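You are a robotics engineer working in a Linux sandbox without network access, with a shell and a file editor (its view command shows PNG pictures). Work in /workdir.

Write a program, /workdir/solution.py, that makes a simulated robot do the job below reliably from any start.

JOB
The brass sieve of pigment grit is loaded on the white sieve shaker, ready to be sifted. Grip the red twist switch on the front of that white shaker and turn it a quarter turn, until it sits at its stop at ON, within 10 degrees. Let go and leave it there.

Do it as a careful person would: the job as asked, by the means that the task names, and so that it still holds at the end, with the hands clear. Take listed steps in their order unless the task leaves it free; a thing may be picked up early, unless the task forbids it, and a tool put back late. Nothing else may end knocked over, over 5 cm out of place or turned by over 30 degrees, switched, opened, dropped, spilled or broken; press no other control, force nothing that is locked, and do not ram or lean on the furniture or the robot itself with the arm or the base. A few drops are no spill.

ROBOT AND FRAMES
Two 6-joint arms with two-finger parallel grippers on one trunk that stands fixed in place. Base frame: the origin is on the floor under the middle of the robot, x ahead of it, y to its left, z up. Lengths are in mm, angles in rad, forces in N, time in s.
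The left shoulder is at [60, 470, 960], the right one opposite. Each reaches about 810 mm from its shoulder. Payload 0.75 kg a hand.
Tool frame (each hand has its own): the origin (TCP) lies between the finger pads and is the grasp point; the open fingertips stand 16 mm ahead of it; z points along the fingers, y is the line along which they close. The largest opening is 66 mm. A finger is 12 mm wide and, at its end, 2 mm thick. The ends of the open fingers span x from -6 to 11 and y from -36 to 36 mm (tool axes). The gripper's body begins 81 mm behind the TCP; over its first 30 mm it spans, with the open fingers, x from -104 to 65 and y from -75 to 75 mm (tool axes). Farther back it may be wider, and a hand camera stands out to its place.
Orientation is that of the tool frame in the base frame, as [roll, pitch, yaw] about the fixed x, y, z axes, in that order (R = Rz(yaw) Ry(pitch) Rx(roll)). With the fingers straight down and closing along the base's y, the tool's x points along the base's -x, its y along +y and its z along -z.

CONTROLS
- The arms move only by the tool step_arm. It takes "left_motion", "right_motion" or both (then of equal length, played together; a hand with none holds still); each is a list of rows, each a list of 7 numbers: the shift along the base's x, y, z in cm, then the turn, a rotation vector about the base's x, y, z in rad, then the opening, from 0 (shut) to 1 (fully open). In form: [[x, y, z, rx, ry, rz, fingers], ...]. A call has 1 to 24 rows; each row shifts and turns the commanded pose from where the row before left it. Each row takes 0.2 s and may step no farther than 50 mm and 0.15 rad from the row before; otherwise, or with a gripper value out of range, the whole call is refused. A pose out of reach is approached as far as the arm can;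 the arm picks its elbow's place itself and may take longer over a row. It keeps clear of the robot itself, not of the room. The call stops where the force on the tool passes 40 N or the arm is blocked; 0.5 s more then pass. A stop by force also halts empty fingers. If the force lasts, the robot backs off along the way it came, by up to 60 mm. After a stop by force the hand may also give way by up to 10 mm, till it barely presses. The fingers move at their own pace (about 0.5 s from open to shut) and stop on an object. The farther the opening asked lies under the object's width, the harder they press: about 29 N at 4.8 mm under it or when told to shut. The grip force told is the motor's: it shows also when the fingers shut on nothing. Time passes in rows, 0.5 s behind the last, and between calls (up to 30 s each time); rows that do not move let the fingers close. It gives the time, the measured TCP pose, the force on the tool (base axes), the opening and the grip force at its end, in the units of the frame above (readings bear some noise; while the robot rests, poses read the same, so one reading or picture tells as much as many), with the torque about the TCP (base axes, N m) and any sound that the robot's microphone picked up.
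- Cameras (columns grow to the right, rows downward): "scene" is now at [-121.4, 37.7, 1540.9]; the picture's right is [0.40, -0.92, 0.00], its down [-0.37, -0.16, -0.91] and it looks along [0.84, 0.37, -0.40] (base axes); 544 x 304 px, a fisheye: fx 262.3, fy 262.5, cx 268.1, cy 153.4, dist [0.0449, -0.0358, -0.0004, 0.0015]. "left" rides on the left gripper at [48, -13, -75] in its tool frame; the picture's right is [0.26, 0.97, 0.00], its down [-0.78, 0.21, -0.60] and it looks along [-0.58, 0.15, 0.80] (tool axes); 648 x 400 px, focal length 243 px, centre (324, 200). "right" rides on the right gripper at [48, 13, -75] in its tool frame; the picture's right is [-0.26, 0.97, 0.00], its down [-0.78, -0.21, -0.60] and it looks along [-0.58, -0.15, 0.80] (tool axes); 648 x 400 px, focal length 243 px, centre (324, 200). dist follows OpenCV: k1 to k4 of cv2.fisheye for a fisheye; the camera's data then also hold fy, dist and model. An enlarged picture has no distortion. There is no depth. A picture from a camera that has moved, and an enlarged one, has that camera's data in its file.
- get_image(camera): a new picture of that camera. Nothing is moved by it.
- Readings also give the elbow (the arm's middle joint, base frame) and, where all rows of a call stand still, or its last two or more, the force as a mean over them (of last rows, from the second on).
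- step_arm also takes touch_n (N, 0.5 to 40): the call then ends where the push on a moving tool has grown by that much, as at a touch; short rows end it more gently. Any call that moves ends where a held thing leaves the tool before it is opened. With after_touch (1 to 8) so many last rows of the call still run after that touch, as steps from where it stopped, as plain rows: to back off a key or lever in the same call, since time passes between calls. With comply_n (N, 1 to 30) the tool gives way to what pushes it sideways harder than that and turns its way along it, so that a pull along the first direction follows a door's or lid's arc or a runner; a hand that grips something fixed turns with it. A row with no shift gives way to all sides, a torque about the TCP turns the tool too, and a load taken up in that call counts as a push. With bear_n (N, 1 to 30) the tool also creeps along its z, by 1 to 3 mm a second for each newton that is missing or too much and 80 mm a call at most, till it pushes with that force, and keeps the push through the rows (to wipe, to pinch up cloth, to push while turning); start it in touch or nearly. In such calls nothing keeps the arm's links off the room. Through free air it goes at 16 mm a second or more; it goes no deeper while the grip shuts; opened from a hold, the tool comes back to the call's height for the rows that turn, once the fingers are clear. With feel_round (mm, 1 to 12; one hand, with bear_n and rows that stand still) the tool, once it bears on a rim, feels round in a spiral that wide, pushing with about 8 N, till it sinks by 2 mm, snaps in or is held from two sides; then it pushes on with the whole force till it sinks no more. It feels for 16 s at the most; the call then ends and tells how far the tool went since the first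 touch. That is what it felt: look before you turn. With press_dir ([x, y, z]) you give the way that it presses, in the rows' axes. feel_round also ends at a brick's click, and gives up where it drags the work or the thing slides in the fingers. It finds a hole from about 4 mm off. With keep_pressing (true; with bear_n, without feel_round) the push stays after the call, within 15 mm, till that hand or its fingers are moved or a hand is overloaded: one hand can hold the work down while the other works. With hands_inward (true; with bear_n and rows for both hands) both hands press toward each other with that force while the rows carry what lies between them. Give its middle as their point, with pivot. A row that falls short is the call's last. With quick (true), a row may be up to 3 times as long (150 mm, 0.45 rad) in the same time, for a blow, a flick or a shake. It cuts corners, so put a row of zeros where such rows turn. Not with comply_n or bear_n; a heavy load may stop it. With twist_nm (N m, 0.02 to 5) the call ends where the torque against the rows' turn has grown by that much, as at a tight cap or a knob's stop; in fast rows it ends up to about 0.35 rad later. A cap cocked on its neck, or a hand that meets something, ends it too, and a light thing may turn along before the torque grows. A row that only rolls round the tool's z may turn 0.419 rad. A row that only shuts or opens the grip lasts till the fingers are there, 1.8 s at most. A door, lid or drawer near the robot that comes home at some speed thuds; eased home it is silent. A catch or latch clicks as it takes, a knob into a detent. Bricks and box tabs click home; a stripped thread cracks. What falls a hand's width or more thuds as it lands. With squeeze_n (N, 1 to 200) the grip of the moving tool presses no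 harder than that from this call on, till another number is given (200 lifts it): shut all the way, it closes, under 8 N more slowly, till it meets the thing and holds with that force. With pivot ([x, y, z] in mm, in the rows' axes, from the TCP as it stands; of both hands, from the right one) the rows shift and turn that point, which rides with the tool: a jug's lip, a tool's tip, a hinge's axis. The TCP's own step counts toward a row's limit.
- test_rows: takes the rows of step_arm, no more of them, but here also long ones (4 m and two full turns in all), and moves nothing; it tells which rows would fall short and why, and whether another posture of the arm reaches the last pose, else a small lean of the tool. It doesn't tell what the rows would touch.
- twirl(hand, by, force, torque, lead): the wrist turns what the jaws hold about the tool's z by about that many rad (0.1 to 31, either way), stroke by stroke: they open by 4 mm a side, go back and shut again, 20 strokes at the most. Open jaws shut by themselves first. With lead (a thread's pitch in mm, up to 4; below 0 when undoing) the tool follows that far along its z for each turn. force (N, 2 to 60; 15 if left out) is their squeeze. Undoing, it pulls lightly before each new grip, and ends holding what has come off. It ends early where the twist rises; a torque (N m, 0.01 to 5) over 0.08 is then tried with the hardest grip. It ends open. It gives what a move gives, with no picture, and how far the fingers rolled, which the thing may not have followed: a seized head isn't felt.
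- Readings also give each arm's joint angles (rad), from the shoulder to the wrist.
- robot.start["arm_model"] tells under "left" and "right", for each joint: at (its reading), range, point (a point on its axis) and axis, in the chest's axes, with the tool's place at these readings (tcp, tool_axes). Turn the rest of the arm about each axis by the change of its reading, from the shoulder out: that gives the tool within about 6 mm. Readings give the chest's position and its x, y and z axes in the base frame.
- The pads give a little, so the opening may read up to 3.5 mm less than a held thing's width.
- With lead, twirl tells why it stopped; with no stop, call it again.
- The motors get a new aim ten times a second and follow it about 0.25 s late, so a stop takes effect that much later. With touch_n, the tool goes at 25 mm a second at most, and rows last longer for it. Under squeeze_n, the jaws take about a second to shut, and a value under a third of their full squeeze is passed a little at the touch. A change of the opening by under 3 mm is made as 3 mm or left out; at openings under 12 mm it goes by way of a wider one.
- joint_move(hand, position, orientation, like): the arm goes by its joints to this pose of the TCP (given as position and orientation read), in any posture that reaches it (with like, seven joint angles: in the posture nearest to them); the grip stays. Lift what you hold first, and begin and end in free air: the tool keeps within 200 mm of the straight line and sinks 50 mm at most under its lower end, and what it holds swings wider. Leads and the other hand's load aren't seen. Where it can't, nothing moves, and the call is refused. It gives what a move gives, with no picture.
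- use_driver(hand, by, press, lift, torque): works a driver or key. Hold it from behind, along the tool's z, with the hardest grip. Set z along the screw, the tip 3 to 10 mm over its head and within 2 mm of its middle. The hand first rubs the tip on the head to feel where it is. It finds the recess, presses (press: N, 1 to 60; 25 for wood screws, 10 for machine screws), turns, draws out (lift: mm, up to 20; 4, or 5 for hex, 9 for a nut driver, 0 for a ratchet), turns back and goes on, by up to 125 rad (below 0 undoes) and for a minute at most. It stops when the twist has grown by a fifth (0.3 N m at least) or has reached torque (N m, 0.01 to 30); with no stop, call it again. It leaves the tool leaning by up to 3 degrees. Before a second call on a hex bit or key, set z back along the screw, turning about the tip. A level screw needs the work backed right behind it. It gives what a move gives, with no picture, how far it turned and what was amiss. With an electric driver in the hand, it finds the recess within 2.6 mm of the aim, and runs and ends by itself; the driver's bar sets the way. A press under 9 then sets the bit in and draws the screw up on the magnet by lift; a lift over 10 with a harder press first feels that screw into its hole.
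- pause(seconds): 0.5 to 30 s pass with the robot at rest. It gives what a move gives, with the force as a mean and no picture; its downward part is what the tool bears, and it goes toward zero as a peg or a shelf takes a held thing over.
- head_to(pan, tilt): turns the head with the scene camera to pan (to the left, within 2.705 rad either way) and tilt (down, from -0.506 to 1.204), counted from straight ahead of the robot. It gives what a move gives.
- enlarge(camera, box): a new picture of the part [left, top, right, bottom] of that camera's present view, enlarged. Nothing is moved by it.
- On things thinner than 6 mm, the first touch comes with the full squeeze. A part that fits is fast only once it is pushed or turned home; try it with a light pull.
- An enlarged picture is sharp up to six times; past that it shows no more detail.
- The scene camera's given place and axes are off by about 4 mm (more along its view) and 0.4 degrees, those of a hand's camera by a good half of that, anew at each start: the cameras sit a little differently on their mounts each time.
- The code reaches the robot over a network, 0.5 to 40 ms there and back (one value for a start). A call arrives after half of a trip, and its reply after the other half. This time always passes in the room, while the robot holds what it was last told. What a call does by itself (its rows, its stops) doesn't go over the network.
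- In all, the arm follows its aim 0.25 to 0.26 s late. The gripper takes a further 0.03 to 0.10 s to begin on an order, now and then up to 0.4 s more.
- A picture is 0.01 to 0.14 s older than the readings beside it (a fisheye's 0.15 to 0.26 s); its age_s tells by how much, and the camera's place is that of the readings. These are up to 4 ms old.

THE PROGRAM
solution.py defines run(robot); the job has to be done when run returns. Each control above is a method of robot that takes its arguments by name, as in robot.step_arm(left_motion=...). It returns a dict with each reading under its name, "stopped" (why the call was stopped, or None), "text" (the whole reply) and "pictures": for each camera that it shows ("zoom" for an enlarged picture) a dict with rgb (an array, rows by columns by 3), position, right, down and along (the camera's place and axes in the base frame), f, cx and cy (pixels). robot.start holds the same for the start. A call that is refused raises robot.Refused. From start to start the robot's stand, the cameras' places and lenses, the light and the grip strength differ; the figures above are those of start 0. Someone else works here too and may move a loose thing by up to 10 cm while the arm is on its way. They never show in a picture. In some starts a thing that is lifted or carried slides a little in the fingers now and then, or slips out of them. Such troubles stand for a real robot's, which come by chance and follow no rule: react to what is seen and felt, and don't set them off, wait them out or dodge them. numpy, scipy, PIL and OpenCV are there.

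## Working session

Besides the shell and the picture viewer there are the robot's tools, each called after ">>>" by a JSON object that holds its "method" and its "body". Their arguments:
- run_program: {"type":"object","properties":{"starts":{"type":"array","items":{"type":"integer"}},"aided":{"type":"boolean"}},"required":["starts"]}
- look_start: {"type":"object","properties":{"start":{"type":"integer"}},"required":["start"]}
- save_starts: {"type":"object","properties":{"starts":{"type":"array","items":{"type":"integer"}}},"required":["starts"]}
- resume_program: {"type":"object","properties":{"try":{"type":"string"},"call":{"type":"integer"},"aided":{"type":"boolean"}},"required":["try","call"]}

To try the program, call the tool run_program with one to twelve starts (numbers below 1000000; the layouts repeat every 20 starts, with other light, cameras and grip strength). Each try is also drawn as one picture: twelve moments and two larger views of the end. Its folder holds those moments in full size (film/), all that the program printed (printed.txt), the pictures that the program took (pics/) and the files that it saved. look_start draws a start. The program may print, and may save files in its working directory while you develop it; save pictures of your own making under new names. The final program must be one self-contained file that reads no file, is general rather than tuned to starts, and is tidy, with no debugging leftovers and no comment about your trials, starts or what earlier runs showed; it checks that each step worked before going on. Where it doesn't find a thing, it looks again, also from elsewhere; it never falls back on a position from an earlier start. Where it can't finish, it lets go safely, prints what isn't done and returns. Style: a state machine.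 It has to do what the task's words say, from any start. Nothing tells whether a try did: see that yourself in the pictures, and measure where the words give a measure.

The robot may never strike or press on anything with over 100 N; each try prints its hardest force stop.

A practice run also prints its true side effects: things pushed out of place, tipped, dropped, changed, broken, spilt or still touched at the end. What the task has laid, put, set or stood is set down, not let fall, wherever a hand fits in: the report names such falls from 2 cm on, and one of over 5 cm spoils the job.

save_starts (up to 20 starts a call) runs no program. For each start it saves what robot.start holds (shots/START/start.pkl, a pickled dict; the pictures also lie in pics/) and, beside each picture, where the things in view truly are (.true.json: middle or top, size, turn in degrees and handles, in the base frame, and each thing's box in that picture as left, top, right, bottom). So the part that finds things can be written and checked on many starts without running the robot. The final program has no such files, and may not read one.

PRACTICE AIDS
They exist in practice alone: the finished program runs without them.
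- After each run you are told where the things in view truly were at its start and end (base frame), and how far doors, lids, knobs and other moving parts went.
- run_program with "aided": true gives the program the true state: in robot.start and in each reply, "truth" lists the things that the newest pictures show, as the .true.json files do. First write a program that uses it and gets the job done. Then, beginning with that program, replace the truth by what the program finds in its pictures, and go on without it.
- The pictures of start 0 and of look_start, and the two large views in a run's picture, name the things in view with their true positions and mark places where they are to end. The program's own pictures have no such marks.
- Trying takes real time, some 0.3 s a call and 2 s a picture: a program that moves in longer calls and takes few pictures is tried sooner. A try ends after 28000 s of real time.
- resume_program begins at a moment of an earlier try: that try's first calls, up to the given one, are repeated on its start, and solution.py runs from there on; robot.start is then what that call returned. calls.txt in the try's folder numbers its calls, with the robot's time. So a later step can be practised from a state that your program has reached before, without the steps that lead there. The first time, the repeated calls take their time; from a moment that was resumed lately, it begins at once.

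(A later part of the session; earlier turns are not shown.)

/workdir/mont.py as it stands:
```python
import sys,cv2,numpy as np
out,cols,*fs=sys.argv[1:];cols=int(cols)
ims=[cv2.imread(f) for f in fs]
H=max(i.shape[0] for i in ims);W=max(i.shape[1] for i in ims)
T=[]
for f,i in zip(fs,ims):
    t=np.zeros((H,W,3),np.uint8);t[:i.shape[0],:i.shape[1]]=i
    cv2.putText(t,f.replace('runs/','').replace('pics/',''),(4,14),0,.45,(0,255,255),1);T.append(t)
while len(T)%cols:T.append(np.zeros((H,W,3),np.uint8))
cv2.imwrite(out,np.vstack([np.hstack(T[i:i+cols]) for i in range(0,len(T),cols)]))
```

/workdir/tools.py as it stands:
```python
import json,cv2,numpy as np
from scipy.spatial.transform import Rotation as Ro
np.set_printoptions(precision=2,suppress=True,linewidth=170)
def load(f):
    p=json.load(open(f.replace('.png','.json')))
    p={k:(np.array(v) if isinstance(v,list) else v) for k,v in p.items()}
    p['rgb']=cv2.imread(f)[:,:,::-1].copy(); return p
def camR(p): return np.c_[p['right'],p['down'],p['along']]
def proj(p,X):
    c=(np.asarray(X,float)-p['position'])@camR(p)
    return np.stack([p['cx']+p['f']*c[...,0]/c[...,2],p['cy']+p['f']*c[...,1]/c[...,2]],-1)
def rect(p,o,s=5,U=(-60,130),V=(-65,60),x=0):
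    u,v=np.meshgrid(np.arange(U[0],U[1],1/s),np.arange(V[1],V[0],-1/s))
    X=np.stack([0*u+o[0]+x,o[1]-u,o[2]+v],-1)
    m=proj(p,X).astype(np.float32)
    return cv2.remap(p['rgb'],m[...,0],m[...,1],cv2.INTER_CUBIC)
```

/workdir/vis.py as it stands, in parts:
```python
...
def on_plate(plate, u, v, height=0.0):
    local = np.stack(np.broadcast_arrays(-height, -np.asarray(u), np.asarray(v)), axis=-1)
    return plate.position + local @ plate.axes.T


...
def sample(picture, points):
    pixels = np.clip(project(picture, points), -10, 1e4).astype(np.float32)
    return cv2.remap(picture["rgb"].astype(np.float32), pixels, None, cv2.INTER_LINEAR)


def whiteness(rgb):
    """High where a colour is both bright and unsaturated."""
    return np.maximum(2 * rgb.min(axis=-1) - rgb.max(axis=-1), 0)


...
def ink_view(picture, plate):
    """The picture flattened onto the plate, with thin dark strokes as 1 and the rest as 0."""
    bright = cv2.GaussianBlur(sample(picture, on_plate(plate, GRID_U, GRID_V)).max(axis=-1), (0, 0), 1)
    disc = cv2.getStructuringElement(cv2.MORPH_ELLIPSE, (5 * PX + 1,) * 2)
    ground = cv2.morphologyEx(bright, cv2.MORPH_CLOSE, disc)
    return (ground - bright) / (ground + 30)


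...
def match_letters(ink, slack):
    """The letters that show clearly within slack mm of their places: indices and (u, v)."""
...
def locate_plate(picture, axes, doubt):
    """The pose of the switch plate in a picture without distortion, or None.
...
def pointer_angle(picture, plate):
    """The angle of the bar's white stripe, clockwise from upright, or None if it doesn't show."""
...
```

>>> {"method": "run_program", "body": {"starts": [0,1,2,5,10,8,9], "aided": true}}

```text
start 0: the program ran to its end; ended at 49 s after 44 calls; force stops 0; side effects: none; picture: runs/013_start0/film.png
truly, at the start (base frame, mm): sieve shaker power switch middle [578.0, -50.0, 966.0], turned to 0.0 degrees (shut 0.0, open 90.0); weighing dish middle [500.0, 130.0, 923.0], turned 90.0 degrees; kitchen scale tare button middle [494.0, 275.0, 919.0], slid to -0.0 (shut 0.0, open 2.0); kitchen scale middle [580.0, 330.0, 909.0], turned -90.0 degrees
truly, at the end (base frame, mm): sieve shaker power switch middle [578.0, -50.0, 966.0], turned to 90.0 degrees (shut 0.0, open 90.0); weighing dish middle [500.0, 130.0, 923.0], turned 90.0 degrees; pigment sieve middle [740.0, -152.0, 1077.0], turned 90.0 degrees; sieve shaker deck middle [740.0, -152.0, 1035.0], slid to 2.3 (shut -12.0, open 12.0); kitchen scale tare button middle [494.0, 275.0, 919.0], slid to -0.0 (shut 0.0, open 2.0); stirrers drawer middle [654.0, 3.0, 763.0], slid to 0.0 (shut 0.0, open 371.0); kitchen scale middle [580.0, 330.0, 909.0], turned -90.0 degrees; glue size jar middle [500.0, 650.0, 960.0], turned 90.0 degrees
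truly, parts that move: sieve shaker power switch turns from 0 (shut) to 90 (open) degrees: 0 at the start, 0 to 90 on the way, 90 at the end; kitchen scale tare button slides from 0 (shut) to 2 (open) mm: -0 at the start, -0 to -0 on the way, -0 at the end; sieve shaker deck slides from -12 (shut) to 12 (open) mm: 0 at the start, -3 to 2.3 on the way, 2.3 at the end; stirrers drawer slides from 0 (shut) to 371 (open) mm: 0 at the start, 0 to 0 on the way, 0 at the end
fault: short
Done: the switch stands 0 degrees from its stop at ON.
find stage check aim grip turn release check aim grip turn release check withdraw

start 1: the program ran to its end; ended at 46 s after 43 calls; force stops 0; side effects: none; picture: runs/013_start1/film.png
truly, at the start (base frame, mm): sieve shaker power switch middle [528.0, -50.0, 966.0], turned to 0.0 degrees (shut 0.0, open 90.0); weighing dish middle [450.0, 130.0, 923.0], turned 90.0 degrees; pigment sieve middle [690.0, -150.0, 1077.0], turned 90.0 degrees; sieve shaker deck middle [690.0, -150.0, 1035.0], slid to 0.0 (shut -12.0, open 12.0); kitchen scale middle [530.0, 330.0, 909.0], turned -90.0 degrees
truly, at the end (base frame, mm): sieve shaker power switch middle [528.0, -50.0, 966.0], turned to 90.0 degrees (shut 0.0, open 90.0); weighing dish middle [450.0, 130.0, 923.0], turned 90.0 degrees; pigment sieve middle [690.0, -152.0, 1077.0], turned 90.0 degrees; sieve shaker deck middle [690.0, -152.0, 1035.0], slid to 1.7 (shut -12.0, open 12.0); kitchen scale middle [530.0, 330.0, 909.0], turned -90.0 degrees; stirrers drawer middle [604.0, 3.0, 763.0], slid to 0.0 (shut 0.0, open 371.0); glue size jar middle [450.0, 650.0, 960.0], turned 90.0 degrees
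truly, parts that move: sieve shaker power switch turns from 0 (shut) to 90 (open) degrees: 0 at the start, 0 to 90 on the way, 90 at the end; sieve shaker deck slides from -12 (shut) to 12 (open) mm: 0 at the start, -2.8 to 1.7 on the way, 1.7 at the end; stirrers drawer slides from 0 (shut) to 371 (open) mm: 0 at the start, 0 to 0 on the way, 0 at the end
fault: miss
Done: the switch stands 0 degrees from its stop at ON.
find stage check aim grip release check aim grip turn release check withdraw

start 2: the program ran to its end; ended at 56 s after 45 calls; force stops 0; side effects: none; picture: runs/013_start2/film.png
truly, at the start (base frame, mm): sieve shaker power switch middle [528.0, 0.0, 966.0], turned to 0.0 degrees (shut 0.0, open 90.0); weighing dish middle [450.0, 180.0, 923.0], turned 90.0 degrees; kitchen scale middle [530.0, 380.0, 909.0], turned -90.0 degrees; pigment sieve middle [690.0, -100.0, 1077.0], turned 90.0 degrees; sieve shaker deck middle [690.0, -100.0, 1035.0], slid to 0.0 (shut -12.0, open 12.0)
truly, at the end (base frame, mm): sieve shaker power switch middle [528.0, 0.0, 966.0], turned to 90.0 degrees (shut 0.0, open 90.0); weighing dish middle [450.0, 180.0, 923.0], turned 90.0 degrees; pigment sieve middle [690.0, -97.0, 1077.0], turned 90.0 degrees; sieve shaker deck middle [690.0, -98.0, 1035.0], slid to -2.5 (shut -12.0, open 12.0); kitchen scale middle [530.0, 380.0, 909.0], turned -90.0 degrees; stirrers drawer middle [604.0, 53.0, 763.0], slid to 0.0 (shut 0.0, open 371.0); glue size jar middle [450.0, 700.0, 960.0], turned 90.0 degrees
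truly, parts that move: sieve shaker power switch turns from 0 (shut) to 90 (open) degrees: 0 at the start, 0 to 90 on the way, 90 at the end; sieve shaker deck slides from -12 (shut) to 12 (open) mm: 0 at the start, -3 to 3 on the way, -2.5 at the end; stirrers drawer slides from 0 (shut) to 371 (open) mm: 0 at the start, 0 to 0 on the way, 0 at the end
fault: blind
Done: the switch stands 0 degrees from its stop at ON.
find stage check aim release check uncover find stage check aim grip turn release check withdraw

start 5: the program ran to its end; ended at 38 s after 57 calls; force stops 0; side effects: none; picture: runs/013_start5/film.png
truly, at the start (base frame, mm): sieve shaker power switch middle [528.0, 0.0, 966.0], turned to 0.0 degrees (shut 0.0, open 90.0); weighing dish middle [450.0, 180.0, 923.0], turned 90.0 degrees; kitchen scale middle [530.0, 380.0, 909.0], turned -90.0 degrees; pigment sieve middle [690.0, -100.0, 1077.0], turned 90.0 degrees; sieve shaker deck middle [690.0, -100.0, 1035.0], slid to 0.0 (shut -12.0, open 12.0)
truly, at the end (base frame, mm): sieve shaker power switch middle [528.0, 0.0, 966.0], turned to 0.0 degrees (shut 0.0, open 90.0); paste beaker middle [470.0, -550.0, 955.0], turned 90.0 degrees; kitchen scale middle [530.0, 380.0, 909.0], turned -90.0 degrees; weighing dish middle [450.0, 180.0, 923.0], turned 90.0 degrees; glue size jar middle [450.0, 700.0, 960.0], turned 90.0 degrees
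truly, parts that move: sieve shaker power switch turns from 0 (shut) to 90 (open) degrees: 0 at the start, 0 to 0 on the way, 0 at the end; sieve shaker deck slides from -12 (shut) to 12 (open) mm: 0 at the start, 0 to 0 on the way, 0 at the end
fault: nohead
head (array([539.5,  10.4, 962.6]), np.True_)
head None
head (array([511.3, 944.1, 968.8]), np.False_)
head None
head (array([539.6,  10.4, 962.5]), np.True_)
head None
head None
head None
head (array([537.4,  11.2, 960.5]), np.True_)
head None
head (array([540.9,   9.1, 964.9]), np.True_)
head None
head (array([541.2,  10. , 962.8]), np.True_)
head None
head None
head None
head (array([537.7,   9.8, 962.7]), np.True_)
head None
head (array([539.7,  10.3, 962.9]), np.True_)
head None
head None
head (array([537.1,  10.8, 960.7]), np.True_)
head None
head (array([541.1,   9.1, 964.6]), np.True_)
head None
head (array([539.5,   9.6, 963.9]), np.True_)
head None
head None
head None
head (array([538.2,   9.9, 962.4]), np.True_)
head None
Not done: switching the shaker ON and leaving it clear; the switch cannot be seen.
find uncover find uncover find uncover withdraw

start 10: the program ran to its end; ended at 32 s after 27 calls; force stops 0; side effects: none; picture: runs/013_start10/film.png
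truly, at the start (base frame, mm): sieve shaker power switch middle [528.0, 0.0, 966.0], turned to 0.0 degrees (shut 0.0, open 90.0); weighing dish middle [450.0, 180.0, 923.0], turned 90.0 degrees; kitchen scale middle [530.0, 380.0, 909.0], turned -90.0 degrees; pigment sieve middle [690.0, -100.0, 1077.0], turned 90.0 degrees; sieve shaker deck middle [690.0, -100.0, 1035.0], slid to 0.0 (shut -12.0, open 12.0)
truly, at the end (base frame, mm): sieve shaker power switch middle [528.0, 0.0, 966.0], turned to 90.0 degrees (shut 0.0, open 90.0); weighing dish middle [450.0, 180.0, 923.0], turned 90.0 degrees; pigment sieve middle [690.0, -102.0, 1077.0], turned 90.0 degrees; sieve shaker deck middle [690.0, -102.0, 1035.0], slid to 1.8 (shut -12.0, open 12.0); paste beaker middle [470.0, -550.0, 955.0], turned 90.0 degrees; stirrers drawer middle [604.0, 53.0, 763.0], slid to 0.0 (shut 0.0, open 371.0); kitchen scale middle [530.0, 380.0, 909.0], turned -90.0 degrees
truly, parts that move: sieve shaker power switch turns from 0 (shut) to 90 (open) degrees: 0 at the start, 0 to 90 on the way, 90 at the end; sieve shaker deck slides from -12 (shut) to 12 (open) mm: 0 at the start, -2.8 to 3 on the way, 1.8 at the end; stirrers drawer slides from 0 (shut) to 371 (open) mm: 0 at the start, 0 to 0 on the way, 0 at the end; kitchen scale tare button slides from 0 (shut) to 2 (open) mm: -0 at the start, -0 to -0 on the way, -0 at the end
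fault: left
yaw -0.06981317007977318
Done: the switch stands 0 degrees from its stop at ON.
find check aim grip turn release check withdraw

start 8: the program ran to its end; ended at 32 s after 26 calls; force stops 0; side effects: none; picture: runs/013_start8/film.png
truly, at the start (base frame, mm): sieve shaker power switch middle [528.0, 0.0, 966.0], turned to 0.0 degrees (shut 0.0, open 90.0); weighing dish middle [450.0, 180.0, 923.0], turned 90.0 degrees; kitchen scale middle [530.0, 380.0, 909.0], turned -90.0 degrees; pigment sieve middle [690.0, -100.0, 1077.0], turned 90.0 degrees; sieve shaker deck middle [690.0, -100.0, 1035.0], slid to 0.0 (shut -12.0, open 12.0)
truly, at the end (base frame, mm): sieve shaker power switch middle [528.0, 0.0, 966.0], turned to 90.0 degrees (shut 0.0, open 90.0); weighing dish middle [450.0, 180.0, 923.0], turned 90.0 degrees; pigment sieve middle [690.0, -101.0, 1077.0], turned 90.0 degrees; sieve shaker deck middle [690.0, -101.0, 1035.0], slid to 0.8 (shut -12.0, open 12.0); kitchen scale middle [530.0, 380.0, 909.0], turned -90.0 degrees; stirrers drawer middle [604.0, 53.0, 763.0], slid to 0.0 (shut 0.0, open 371.0); glue size jar middle [450.0, 700.0, 960.0], turned 90.0 degrees
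truly, parts that move: sieve shaker power switch turns from 0 (shut) to 90 (open) degrees: 0 at the start, 0 to 90 on the way, 90 at the end; sieve shaker deck slides from -12 (shut) to 12 (open) mm: 0 at the start, -3 to 2.9 on the way, 0.8 at the end; stirrers drawer slides from 0 (shut) to 371 (open) mm: 0 at the start, 0 to 0 on the way, 0 at the end
fault: twist
Done: the switch stands 0 degrees from its stop at ON.
find stage check aim grip release check withdraw

start 9: the program ran to its end; ended at 33 s after 26 calls; force stops 0; side effects: none; picture: runs/013_start9/film.png
truly, at the start (base frame, mm): sieve shaker power switch middle [528.0, -50.0, 966.0], turned to 0.0 degrees (shut 0.0, open 90.0); weighing dish middle [450.0, 130.0, 923.0], turned 90.0 degrees; pigment sieve middle [690.0, -150.0, 1077.0], turned 90.0 degrees; kitchen scale middle [530.0, 330.0, 909.0], turned -90.0 degrees; sieve shaker deck middle [690.0, -150.0, 1035.0], slid to 0.0 (shut -12.0, open 12.0); stirrers drawer middle [604.0, 3.0, 763.0], slid to 0.0 (shut 0.0, open 371.0)
truly, at the end (base frame, mm): sieve shaker power switch middle [528.0, -50.0, 966.0], turned to 90.0 degrees (shut 0.0, open 90.0); weighing dish middle [450.0, 130.0, 923.0], turned 90.0 degrees; pigment sieve middle [690.0, -149.0, 1077.0], turned 90.0 degrees; sieve shaker deck middle [690.0, -149.0, 1035.0], slid to -1.0 (shut -12.0, open 12.0); kitchen scale middle [530.0, 330.0, 909.0], turned -90.0 degrees; stirrers drawer middle [604.0, 3.0, 763.0], slid to 0.0 (shut 0.0, open 371.0); glue size jar middle [450.0, 650.0, 960.0], turned 90.0 degrees
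truly, parts that move: sieve shaker power switch turns from 0 (shut) to 90 (open) degrees: 0 at the start, 0 to 90 on the way, 90 at the end; sieve shaker deck slides from -12 (shut) to 12 (open) mm: 0 at the start, -2.5 to 2.5 on the way, -1 at the end; stirrers drawer slides from 0 (shut) to 371 (open) mm: 0 at the start, 0 to 0 on the way, 0 at the end
fault: twist
Done: the switch stands 0 degrees from its stop at ON.
find stage check aim grip release check withdraw
```

```bash
cd /workdir; cat > t_house.py <<'EOF'
import glob,sys
from multiprocessing import Pool
from tools import *
from vis import *
def ratio(picture,plate):
    def white_at(u_range, v_range):
        u, v = np.meshgrid(np.linspace(*u_range, 12), np.linspace(*v_range, 12))
        return np.percentile(whiteness(sample(picture, on_plate(plate, u, v))), 70)
    w=white_at((-40, 40), (33, 42))
    return white_at((50, 80), (-35, 35))/w, white_at((-58, -48), (-35, 35))/w
def one(f):
    cv2.setNumThreads(1)
    p=load(f); head=p['position'][2]>1400
    pl=locate_plate(p,np.eye(3),np.radians([.5,.5,15] if head else [5,5,5]))
    if pl is None: return f,head,None
    return f,head,(pl.position,ratio(p,pl),len(match_letters(ink_view(p,pl),1)[0]),pointer_angle(p,pl))
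fs=sorted(glob.glob('runs/01[23]_start*/pics/*zoom.png'))
with Pool(4) as P: R=P.map(one,fs)
for head in (True,False):
    ok=[r for r in R if r[1]==head and r[2] is not None]
    good=[r for r in ok if abs(r[2][0][1])<150]
    print('head' if head else 'hand',len([r for r in R if r[1]==head]),len(ok),len(good),'min ratio',min(max(r[2][1]) for r in good),'letters',np.bincount([r[2][2] for r in good]),'no pointer',sum(r[2][3] is None for r in good))
    for r in ok:
        if abs(r[2][0][1])>=150: print('  other',r)
print([r[0] for r in R if not r[1] and r[2] is None])
EOF
nproc; time python t_house.py; python mont.py m.png 6 $(ls runs/013_start5/pics/*zoom.png | head -18)
```

```text
2
Still running in the background as job /tmp/bash_jobs.1000/ccdc8bd6ebde (pid 2637).
```

View /workdir/m.png

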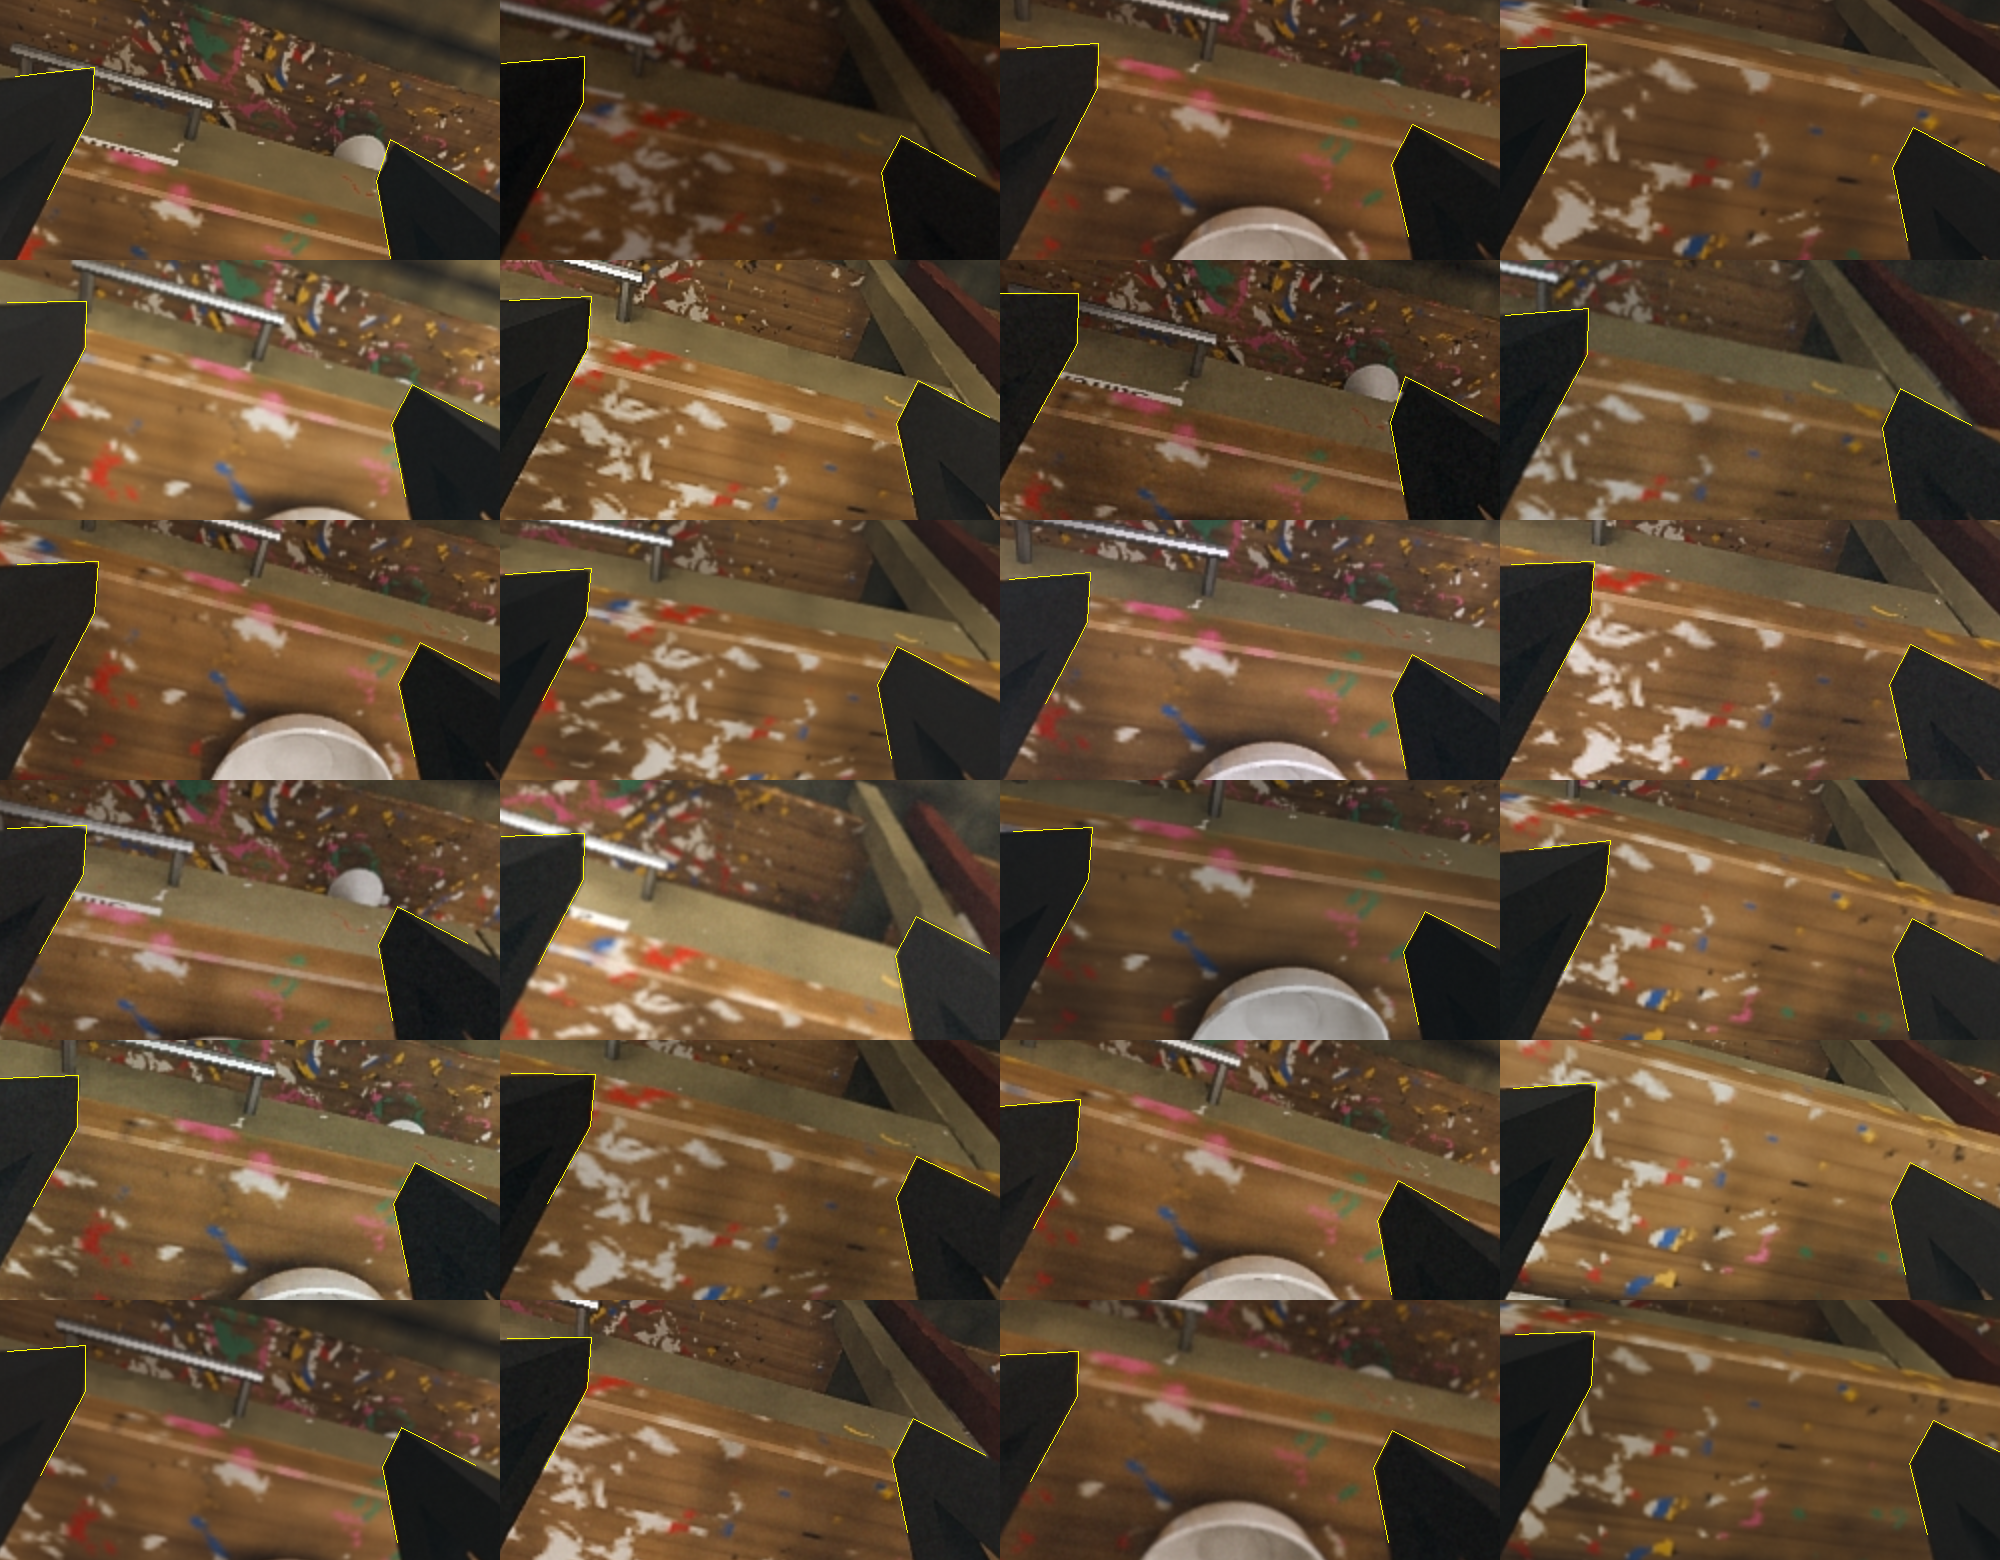

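```bash
cd /workdir; kill -- -$(cat /tmp/bash_jobs.1000/ccdc8bd6ebde/pid); sed -i 's/^with Pool(4) as P: R=P.map(one,fs)/R=list(map(one,fs))/' t_house.py; export OMP_NUM_THREADS=1 OPENBLAS_NUM_THREADS=1; time timeout 500 python t_house.py; python mont.py m.png 6 $(ls runs/013_start5/pics/*zoom.png | head -18)
```

```text
head 54 29 28 min ratio 0.2699268 letters [ 0  0  0  0  0  1  0  1  7 19] no pointer 0
  other ('runs/013_start5/pics/005_zoom.png', np.True_, (array([511.31, 944.05, 968.83]), (np.float32(0.0), np.float32(0.062179662)), 9, -0.7462904339368337))
hand 80 79 79 min ratio 0.57976204 letters [ 0  0  0  0  0  0  2  0  2  4 71] no pointer 0
['runs/013_start0/pics/049_zoom.png']
real	1m50.633s
user	1m41.551s
sys	0m7.229s
```

```bash
cd /workdir; cat >> t_house.py <<'EOF'
import pickle; pickle.dump(R,open('house.pkl','wb'))
for r in R:
    if r[2] is not None and (max(r[2][1])<0.85 or r[2][2]<8): print(r)
EOF
export OMP_NUM_THREADS=1 OPENBLAS_NUM_THREADS=1; timeout 500 python t_house.py; grep -c 'sight False' runs/01[23]_start*/log.txt
```

```text
head 54 29 28 min ratio 0.2699268 letters [ 0  0  0  0  0  1  0  1  7 19] no pointer 0
  other ('runs/013_start5/pics/005_zoom.png', np.True_, (array([511.31, 944.05, 968.83]), (np.float32(0.0), np.float32(0.062179662)), 9, -0.7462904339368337))
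hand 80 79 79 min ratio 0.57976204 letters [ 0  0  0  0  0  0  2  0  2  4 71] no pointer 0
['runs/013_start0/pics/049_zoom.png']
('runs/012_start10/pics/003_zoom.png', np.True_, (array([539.45,   0.79, 970.91]), (np.float32(0.8063494), np.float32(0.66465485)), 9, -0.7648626586179988))
('runs/012_start10/pics/011_zoom.png', np.False_, (array([537.97,   2.81, 968.2 ]), (np.float32(0.71797657), np.float32(0.8472295)), 10, -0.7833454179793525))
('runs/012_start10/pics/014_zoom.png', np.False_, (array([537.91,   2.52, 968.06]), (np.float32(0.68244874), np.float32(0.82780373)), 10, -0.78126021256881))
('runs/012_start10/pics/018_zoom.png', np.False_, (array([537.88,   2.44, 967.61]), (np.float32(0.6316172), np.float32(0.8066006)), 10, -0.7822558035899205))
('runs/012_start11/pics/003_zoom.png', np.True_, (array([539.1 , -46.4 , 962.62]), (np.float32(0.7195685), np.float32(0.62605554)), 9, -0.7594597927462259))
('runs/012_start11/pics/011_zoom.png', np.False_, (array([524.16, -37.44, 967.78]), (np.float32(0.6513188), np.float32(0.7841507)), 10, -0.7775786682134901))
('runs/012_start11/pics/014_zoom.png', np.False_, (array([524.34, -38.47, 967.6 ]), (np.float32(0.63449025), np.float32(0.7721051)), 10, -0.7792814741475245))
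('runs/012_start11/pics/018_zoom.png', np.False_, (array([524.15, -39.64, 967.4 ]), (np.float32(0.6188991), np.float32(0.76075673)), 10, -0.7745516721190505))
('runs/012_start12/pics/008_zoom.png', np.False_, (array([530.27,  -3.88, 947.16]), (np.float32(0.0), np.float32(0.9120462)), 6, -0.7944936416847024))
('runs/012_start12/pics/015_zoom.png', np.False_, (array([533.01,  -6.82, 951.43]), (np.float32(0.6653668), np.float32(0.8271205)), 10, -0.7791840157981146))
('runs/012_start12/pics/018_zoom.png', np.False_, (array([533.04,  -6.16, 953.28]), (np.float32(0.643475), np.float32(0.8295105)), 10, -0.7783644847938103))
('runs/012_start19/pics/003_zoom.png', np.True_, (array([539.21,  -0.23, 965.13]), (np.float32(0.4682419), np.float32(0.24708056)), 7, -0.7544629109700737))
('runs/012_start19/pics/024_zoom.png', np.False_, (array([555.71, -33.73, 962.42]), (np.float32(0.71020746), np.float32(0.84932035)), 10, -0.7816170074735228))
('runs/012_start19/pics/027_zoom.png', np.False_, (array([555.89, -31.72, 963.23]), (np.float32(0.6744207), np.float32(0.8252423)), 10, -0.779154437848432))
('runs/012_start3/pics/003_zoom.png', np.True_, (array([587.64, -44.57, 966.95]), (np.float32(0.7864197), np.float32(0.67278653)), 9, -0.7644558499070436))
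('runs/012_start3/pics/011_zoom.png', np.False_, (array([579.65, -35.4 , 956.94]), (np.float32(0.6958432), np.float32(0.8236519)), 10, -0.7769761926114579))
('runs/012_start3/pics/014_zoom.png', np.False_, (array([579.91, -36.65, 958.03]), (np.float32(0.6959437), np.float32(0.81456596)), 10, -0.7742315586285505))
('runs/012_start3/pics/018_zoom.png', np.False_, (array([580.41, -37.5 , 959.12]), (np.float32(0.67561466), np.float32(0.79720294)), 10, -0.7735858286480057))
('runs/012_start4/pics/005_zoom.png', np.True_, (array([546.12, -47.41, 962.21]), (np.float32(0.25703442), np.float32(0.2699268)), 5, -0.7648146824476504))
('runs/012_start4/pics/020_zoom.png', np.False_, (array([547.54, -51.53, 968.25]), (np.float32(0.7154275), np.float32(0.8432419)), 10, -0.7761684833393072))
('runs/012_start4/pics/023_zoom.png', np.False_, (array([547.51, -51.26, 968.08]), (np.float32(0.7098407), np.float32(0.8469989)), 10, -0.7740069847422506))
('runs/012_start4/pics/027_zoom.png', np.False_, (array([547.11, -50.93, 968.03]), (np.float32(0.68869823), np.float32(0.8174366)), 10, -0.7728142009784378))
('runs/012_start6/pics/003_zoom.png', np.True_, (array([589.22, -47.95, 969.29]), (np.float32(0.8003187), np.float32(0.74448466)), 9, -0.7661439930716277))
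('runs/012_start6/pics/018_zoom.png', np.False_, (array([594.06, -59.53, 973.1 ]), (np.float32(0.63584), np.float32(0.8101237)), 10, -0.7776292640327037))
('runs/012_start7/pics/011_zoom.png', np.False_, (array([534.63, -29.99, 980.07]), (np.float32(0.6541045), np.float32(0.8313434)), 10, -0.7768796351783831))
('runs/012_start7/pics/014_zoom.png', np.False_, (array([534.58, -31.18, 979.18]), (np.float32(0.6593034), np.float32(0.8168584)), 10, -0.7803086432621844))
('runs/012_start7/pics/018_zoom.png', np.False_, (array([534.51, -32.39, 978.19]), (np.float32(0.6543123), np.float32(0.8081083)), 10, -0.7746185526221567))
('runs/013_start0/pics/003_zoom.png', np.True_, (array([587.79, -55.91, 970.48]), (np.float32(0.2626199), np.float32(0.6308507)), 8, -0.7618724503985974))
('runs/013_start0/pics/011_zoom.png', np.False_, (array([592.74, -61.3 , 961.17]), (np.float32(0.57253087), np.float32(0.73580873)), 10, -0.7806307134306341))
('runs/013_start0/pics/014_zoom.png', np.False_, (array([592.55, -60.22, 961.44]), (np.float32(0.56129307), np.float32(0.6591089)), 10, -0.7797486449179065))
('runs/013_start0/pics/018_zoom.png', np.False_, (array([592.82, -59.89, 962.05]), (np.float32(0.5298552), np.float32(0.6447468)), 10, -0.7818112454441667))
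('runs/013_start0/pics/028_zoom.png', np.False_, (array([592.45, -61.09, 962.08]), (np.float32(0.47326654), np.float32(0.6362464)), 10, 0.06205219164756427))
('runs/013_start0/pics/031_zoom.png', np.False_, (array([592.49, -61.8 , 961.95]), (np.float32(0.512843), np.float32(0.716997)), 10, 0.06399341886717427))
('runs/013_start0/pics/035_zoom.png', np.False_, (array([592.24, -60.85, 962.44]), (np.float32(0.44903523), np.float32(0.7414642)), 10, 0.060625568310720246))
('runs/013_start0/pics/038_zoom.png', np.False_, (array([593.36, -60.94, 963.34]), (np.float32(0.39730152), np.float32(0.57976204)), 10, 0.06365885585069435))
('runs/013_start1/pics/003_zoom.png', np.True_, (array([530.93, -53.88, 968.15]), (np.float32(0.71342105), np.float32(0.55691695)), 9, -0.7553524281611714))
('runs/013_start1/pics/011_zoom.png', np.False_, (array([526.8 , -30.72, 967.83]), (np.float32(0.59222704), np.float32(0.8302052)), 10, -0.781980673782685))
('runs/013_start1/pics/014_zoom.png', np.False_, (array([526.86, -31.82, 967.75]), (np.float32(0.5972981), np.float32(0.8084045)), 10, -0.7811166372442175))
('runs/013_start1/pics/018_zoom.png', np.False_, (array([526.86, -33.05, 967.96]), (np.float32(0.5717665), np.float32(0.74224305)), 10, -0.7828954150819595))
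('runs/013_start1/pics/026_zoom.png', np.False_, (array([526.92, -30.64, 968.39]), (np.float32(0.6095737), np.float32(0.8011528)), 10, -0.7839244618727023))
('runs/013_start1/pics/029_zoom.png', np.False_, (array([527.05, -30.42, 968.48]), (np.float32(0.62086284), np.float32(0.8248934)), 10, -0.7828943448544414))
('runs/013_start1/pics/036_zoom.png', np.False_, (array([526.91, -32.9 , 967.75]), (np.float32(0.57311887), np.float32(0.75273377)), 10, -0.7810261672724143))
('runs/013_start10/pics/003_zoom.png', np.True_, (array([539.52,   0.77, 970.85]), (np.float32(0.8081361), np.float32(0.6700393)), 9, -0.7641883300716958))
('runs/013_start10/pics/008_zoom.png', np.False_, (array([533.01, -28.15, 985.96]), (np.float32(0.0), np.float32(0.62002826)), 9, -0.7821042412519837))
('runs/013_start10/pics/011_zoom.png', np.False_, (array([530.7 , -29.59, 984.03]), (np.float32(0.62422943), np.float32(0.68141264)), 10, -0.783625582600124))
('runs/013_start10/pics/014_zoom.png', np.False_, (array([530.38, -28.22, 982.24]), (np.float32(0.61765975), np.float32(0.6768822)), 10, -0.7803724263465239))
('runs/013_start10/pics/018_zoom.png', np.False_, (array([530.31, -26.87, 980.5 ]), (np.float32(0.599937), np.float32(0.6469394)), 10, -0.7795858357465671))
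('runs/013_start10/pics/029_zoom.png', np.False_, (array([531.12, -26.82, 980.63]), (np.float32(0.6711232), np.float32(0.8216421)), 10, 0.8066449829357681))
('runs/013_start2/pics/025_zoom.png', np.True_, (array([537.51,   6.85, 973.16]), (np.float32(0.77881247), np.float32(0.847043)), 9, -0.7531042097891651))
('runs/013_start5/pics/003_zoom.png', np.True_, (array([539.48,  10.37, 962.59]), (np.float32(0.80830663), np.float32(0.6339879)), 9, -0.7599216980554743))
('runs/013_start5/pics/005_zoom.png', np.True_, (array([511.31, 944.05, 968.83]), (np.float32(0.0), np.float32(0.062179662)), 9, -0.7462904339368337))
('runs/013_start8/pics/008_zoom.png', np.False_, (array([544.  , -22.41, 952.48]), (np.float32(0.0), np.float32(0.8939059)), 6, -0.7686637405900479))
('runs/013_start8/pics/011_zoom.png', np.False_, (array([545.89, -22.39, 954.44]), (np.float32(0.7396459), np.float32(0.8390464)), 10, -0.7819339647456666))
('runs/013_start8/pics/014_zoom.png', np.False_, (array([545.5 , -21.32, 954.96]), (np.float32(0.6680707), np.float32(0.8063229)), 10, -0.7821126235075818))
('runs/013_start8/pics/018_zoom.png', np.False_, (array([545.85, -20.28, 955.9 ]), (np.float32(0.6449273), np.float32(0.7830819)), 10, -0.7783274928146012))
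('runs/013_start9/pics/003_zoom.png', np.True_, (array([536.8 , -45.56, 970.04]), (np.float32(0.8100237), np.float32(0.27612644)), 9, -0.7562652548821466))
('runs/013_start9/pics/011_zoom.png', np.False_, (array([533.04, -36.36, 962.74]), (np.float32(0.6918806), np.float32(0.8475791)), 10, -0.7813082788492975))
('runs/013_start9/pics/014_zoom.png', np.False_, (array([533.  , -37.34, 963.11]), (np.float32(0.66758615), np.float32(0.8202576)), 10, -0.7767792155823254))
('runs/013_start9/pics/018_zoom.png', np.False_, (array([533.11, -38.05, 963.49]), (np.float32(0.6360301), np.float32(0.7852246)), 10, -0.7788030878412698))
runs/012_start10/log.txt:0
runs/012_start11/log.txt:0
runs/012_start12/log.txt:0
runs/012_start19/log.txt:4
runs/012_start3/log.txt:0
runs/012_start4/log.txt:4
runs/012_start6/log.txt:0
runs/012_start7/log.txt:0
runs/013_start0/log.txt:2
runs/013_start1/log.txt:0
runs/013_start10/log.txt:0
runs/013_start2/log.txt:0
runs/013_start5/log.txt:0
runs/013_start8/log.txt:0
runs/013_start9/log.txt:0
```

```bash
cd /workdir; grep -B3 -A2 'sight False' runs/013_start0/log.txt | cut -c1-170; ls runs/013_start0/pics | grep png | tr '\n' ' '; python mont.py m.png 3 runs/013_start0/pics/{003_zoom,037_right,038_zoom,048_right,049_zoom}.png runs/013_start5/pics/005_zoom.png runs/012_start12/pics/00{7_right,8_zoom}.png runs/012_start4/pics/005_zoom.png
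```

```text
30.8 r P [498.3, -62.2, 998.4] F [-10.3, -13.1, 2.0] tw -0.16 q [1.03, 0.56, 1.46, -1.52, 1.0, 2.05] gap 66.0 0.0 [48.8]  
   sight True [591.7 -61.4 959.5] [ 1.3  1.1 -2. ] 3.5 10 tool off [-18.   -2.  -64.8] [-0.1 -0.4  1.9] mount [ 2.9 -0.9  0.3]
33.1 r P [526.8, -59.3, 971.4] F [-9.6, -10.4, 4.3] tw -0.08 q [0.99, 0.66, 1.38, -1.54, 0.96, 2.03] gap 66.0 0.1 [48.8]  
   sight False
   sight True [592.7 -61.1 960.6] [ 1.4  1.2 -2. ] 3.5 10 tool off [  1.6  -0.3 -30.7] [ 0.2 -0.2 -0.2] mount [ 3.  -0.7  0. ]
-- GRIP
--
42.9 r P [557.7, -58.6, 965.0] F [-10.9, -15.6, 1.9] tw 0.07 q [0.94, 0.73, 1.26, -1.53, 0.92, 2.77] gap 66.0 0.1 [90.0]  
45.0 r P [499.0, -54.9, 983.8] F [10.9, 16.5, -4.9] tw 0.03 q [1.04, 0.61, 1.41, -1.49, 1.02, 2.78] gap 66.0 0.0 [90.0]  
-- CHECK
   sight False
   sight True [591.4 -61.2 959.4] [ 1.4  1.4 -2. ] 45.0 10 tool off [  0.1   4.9 -60. ] [ 1.  -0.4  2. ] mount [ 2.7 -1.4 -0.3]
-- WITHDRAW
000_left.png 000_right.png 000_scene.png 002_scene.png 003_zoom.png 007_right.png 008_zoom.png 010_right.png 011_zoom.png 013_right.png 014_zoom.png 017_right.png 018_zoom.png 027_right.png 028_zoom.png 030_right.png 031_zoom.png 034_right.png 035_zoom.png 037_right.png 038_zoom.png 048_right.png 049_zoom.png 
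```

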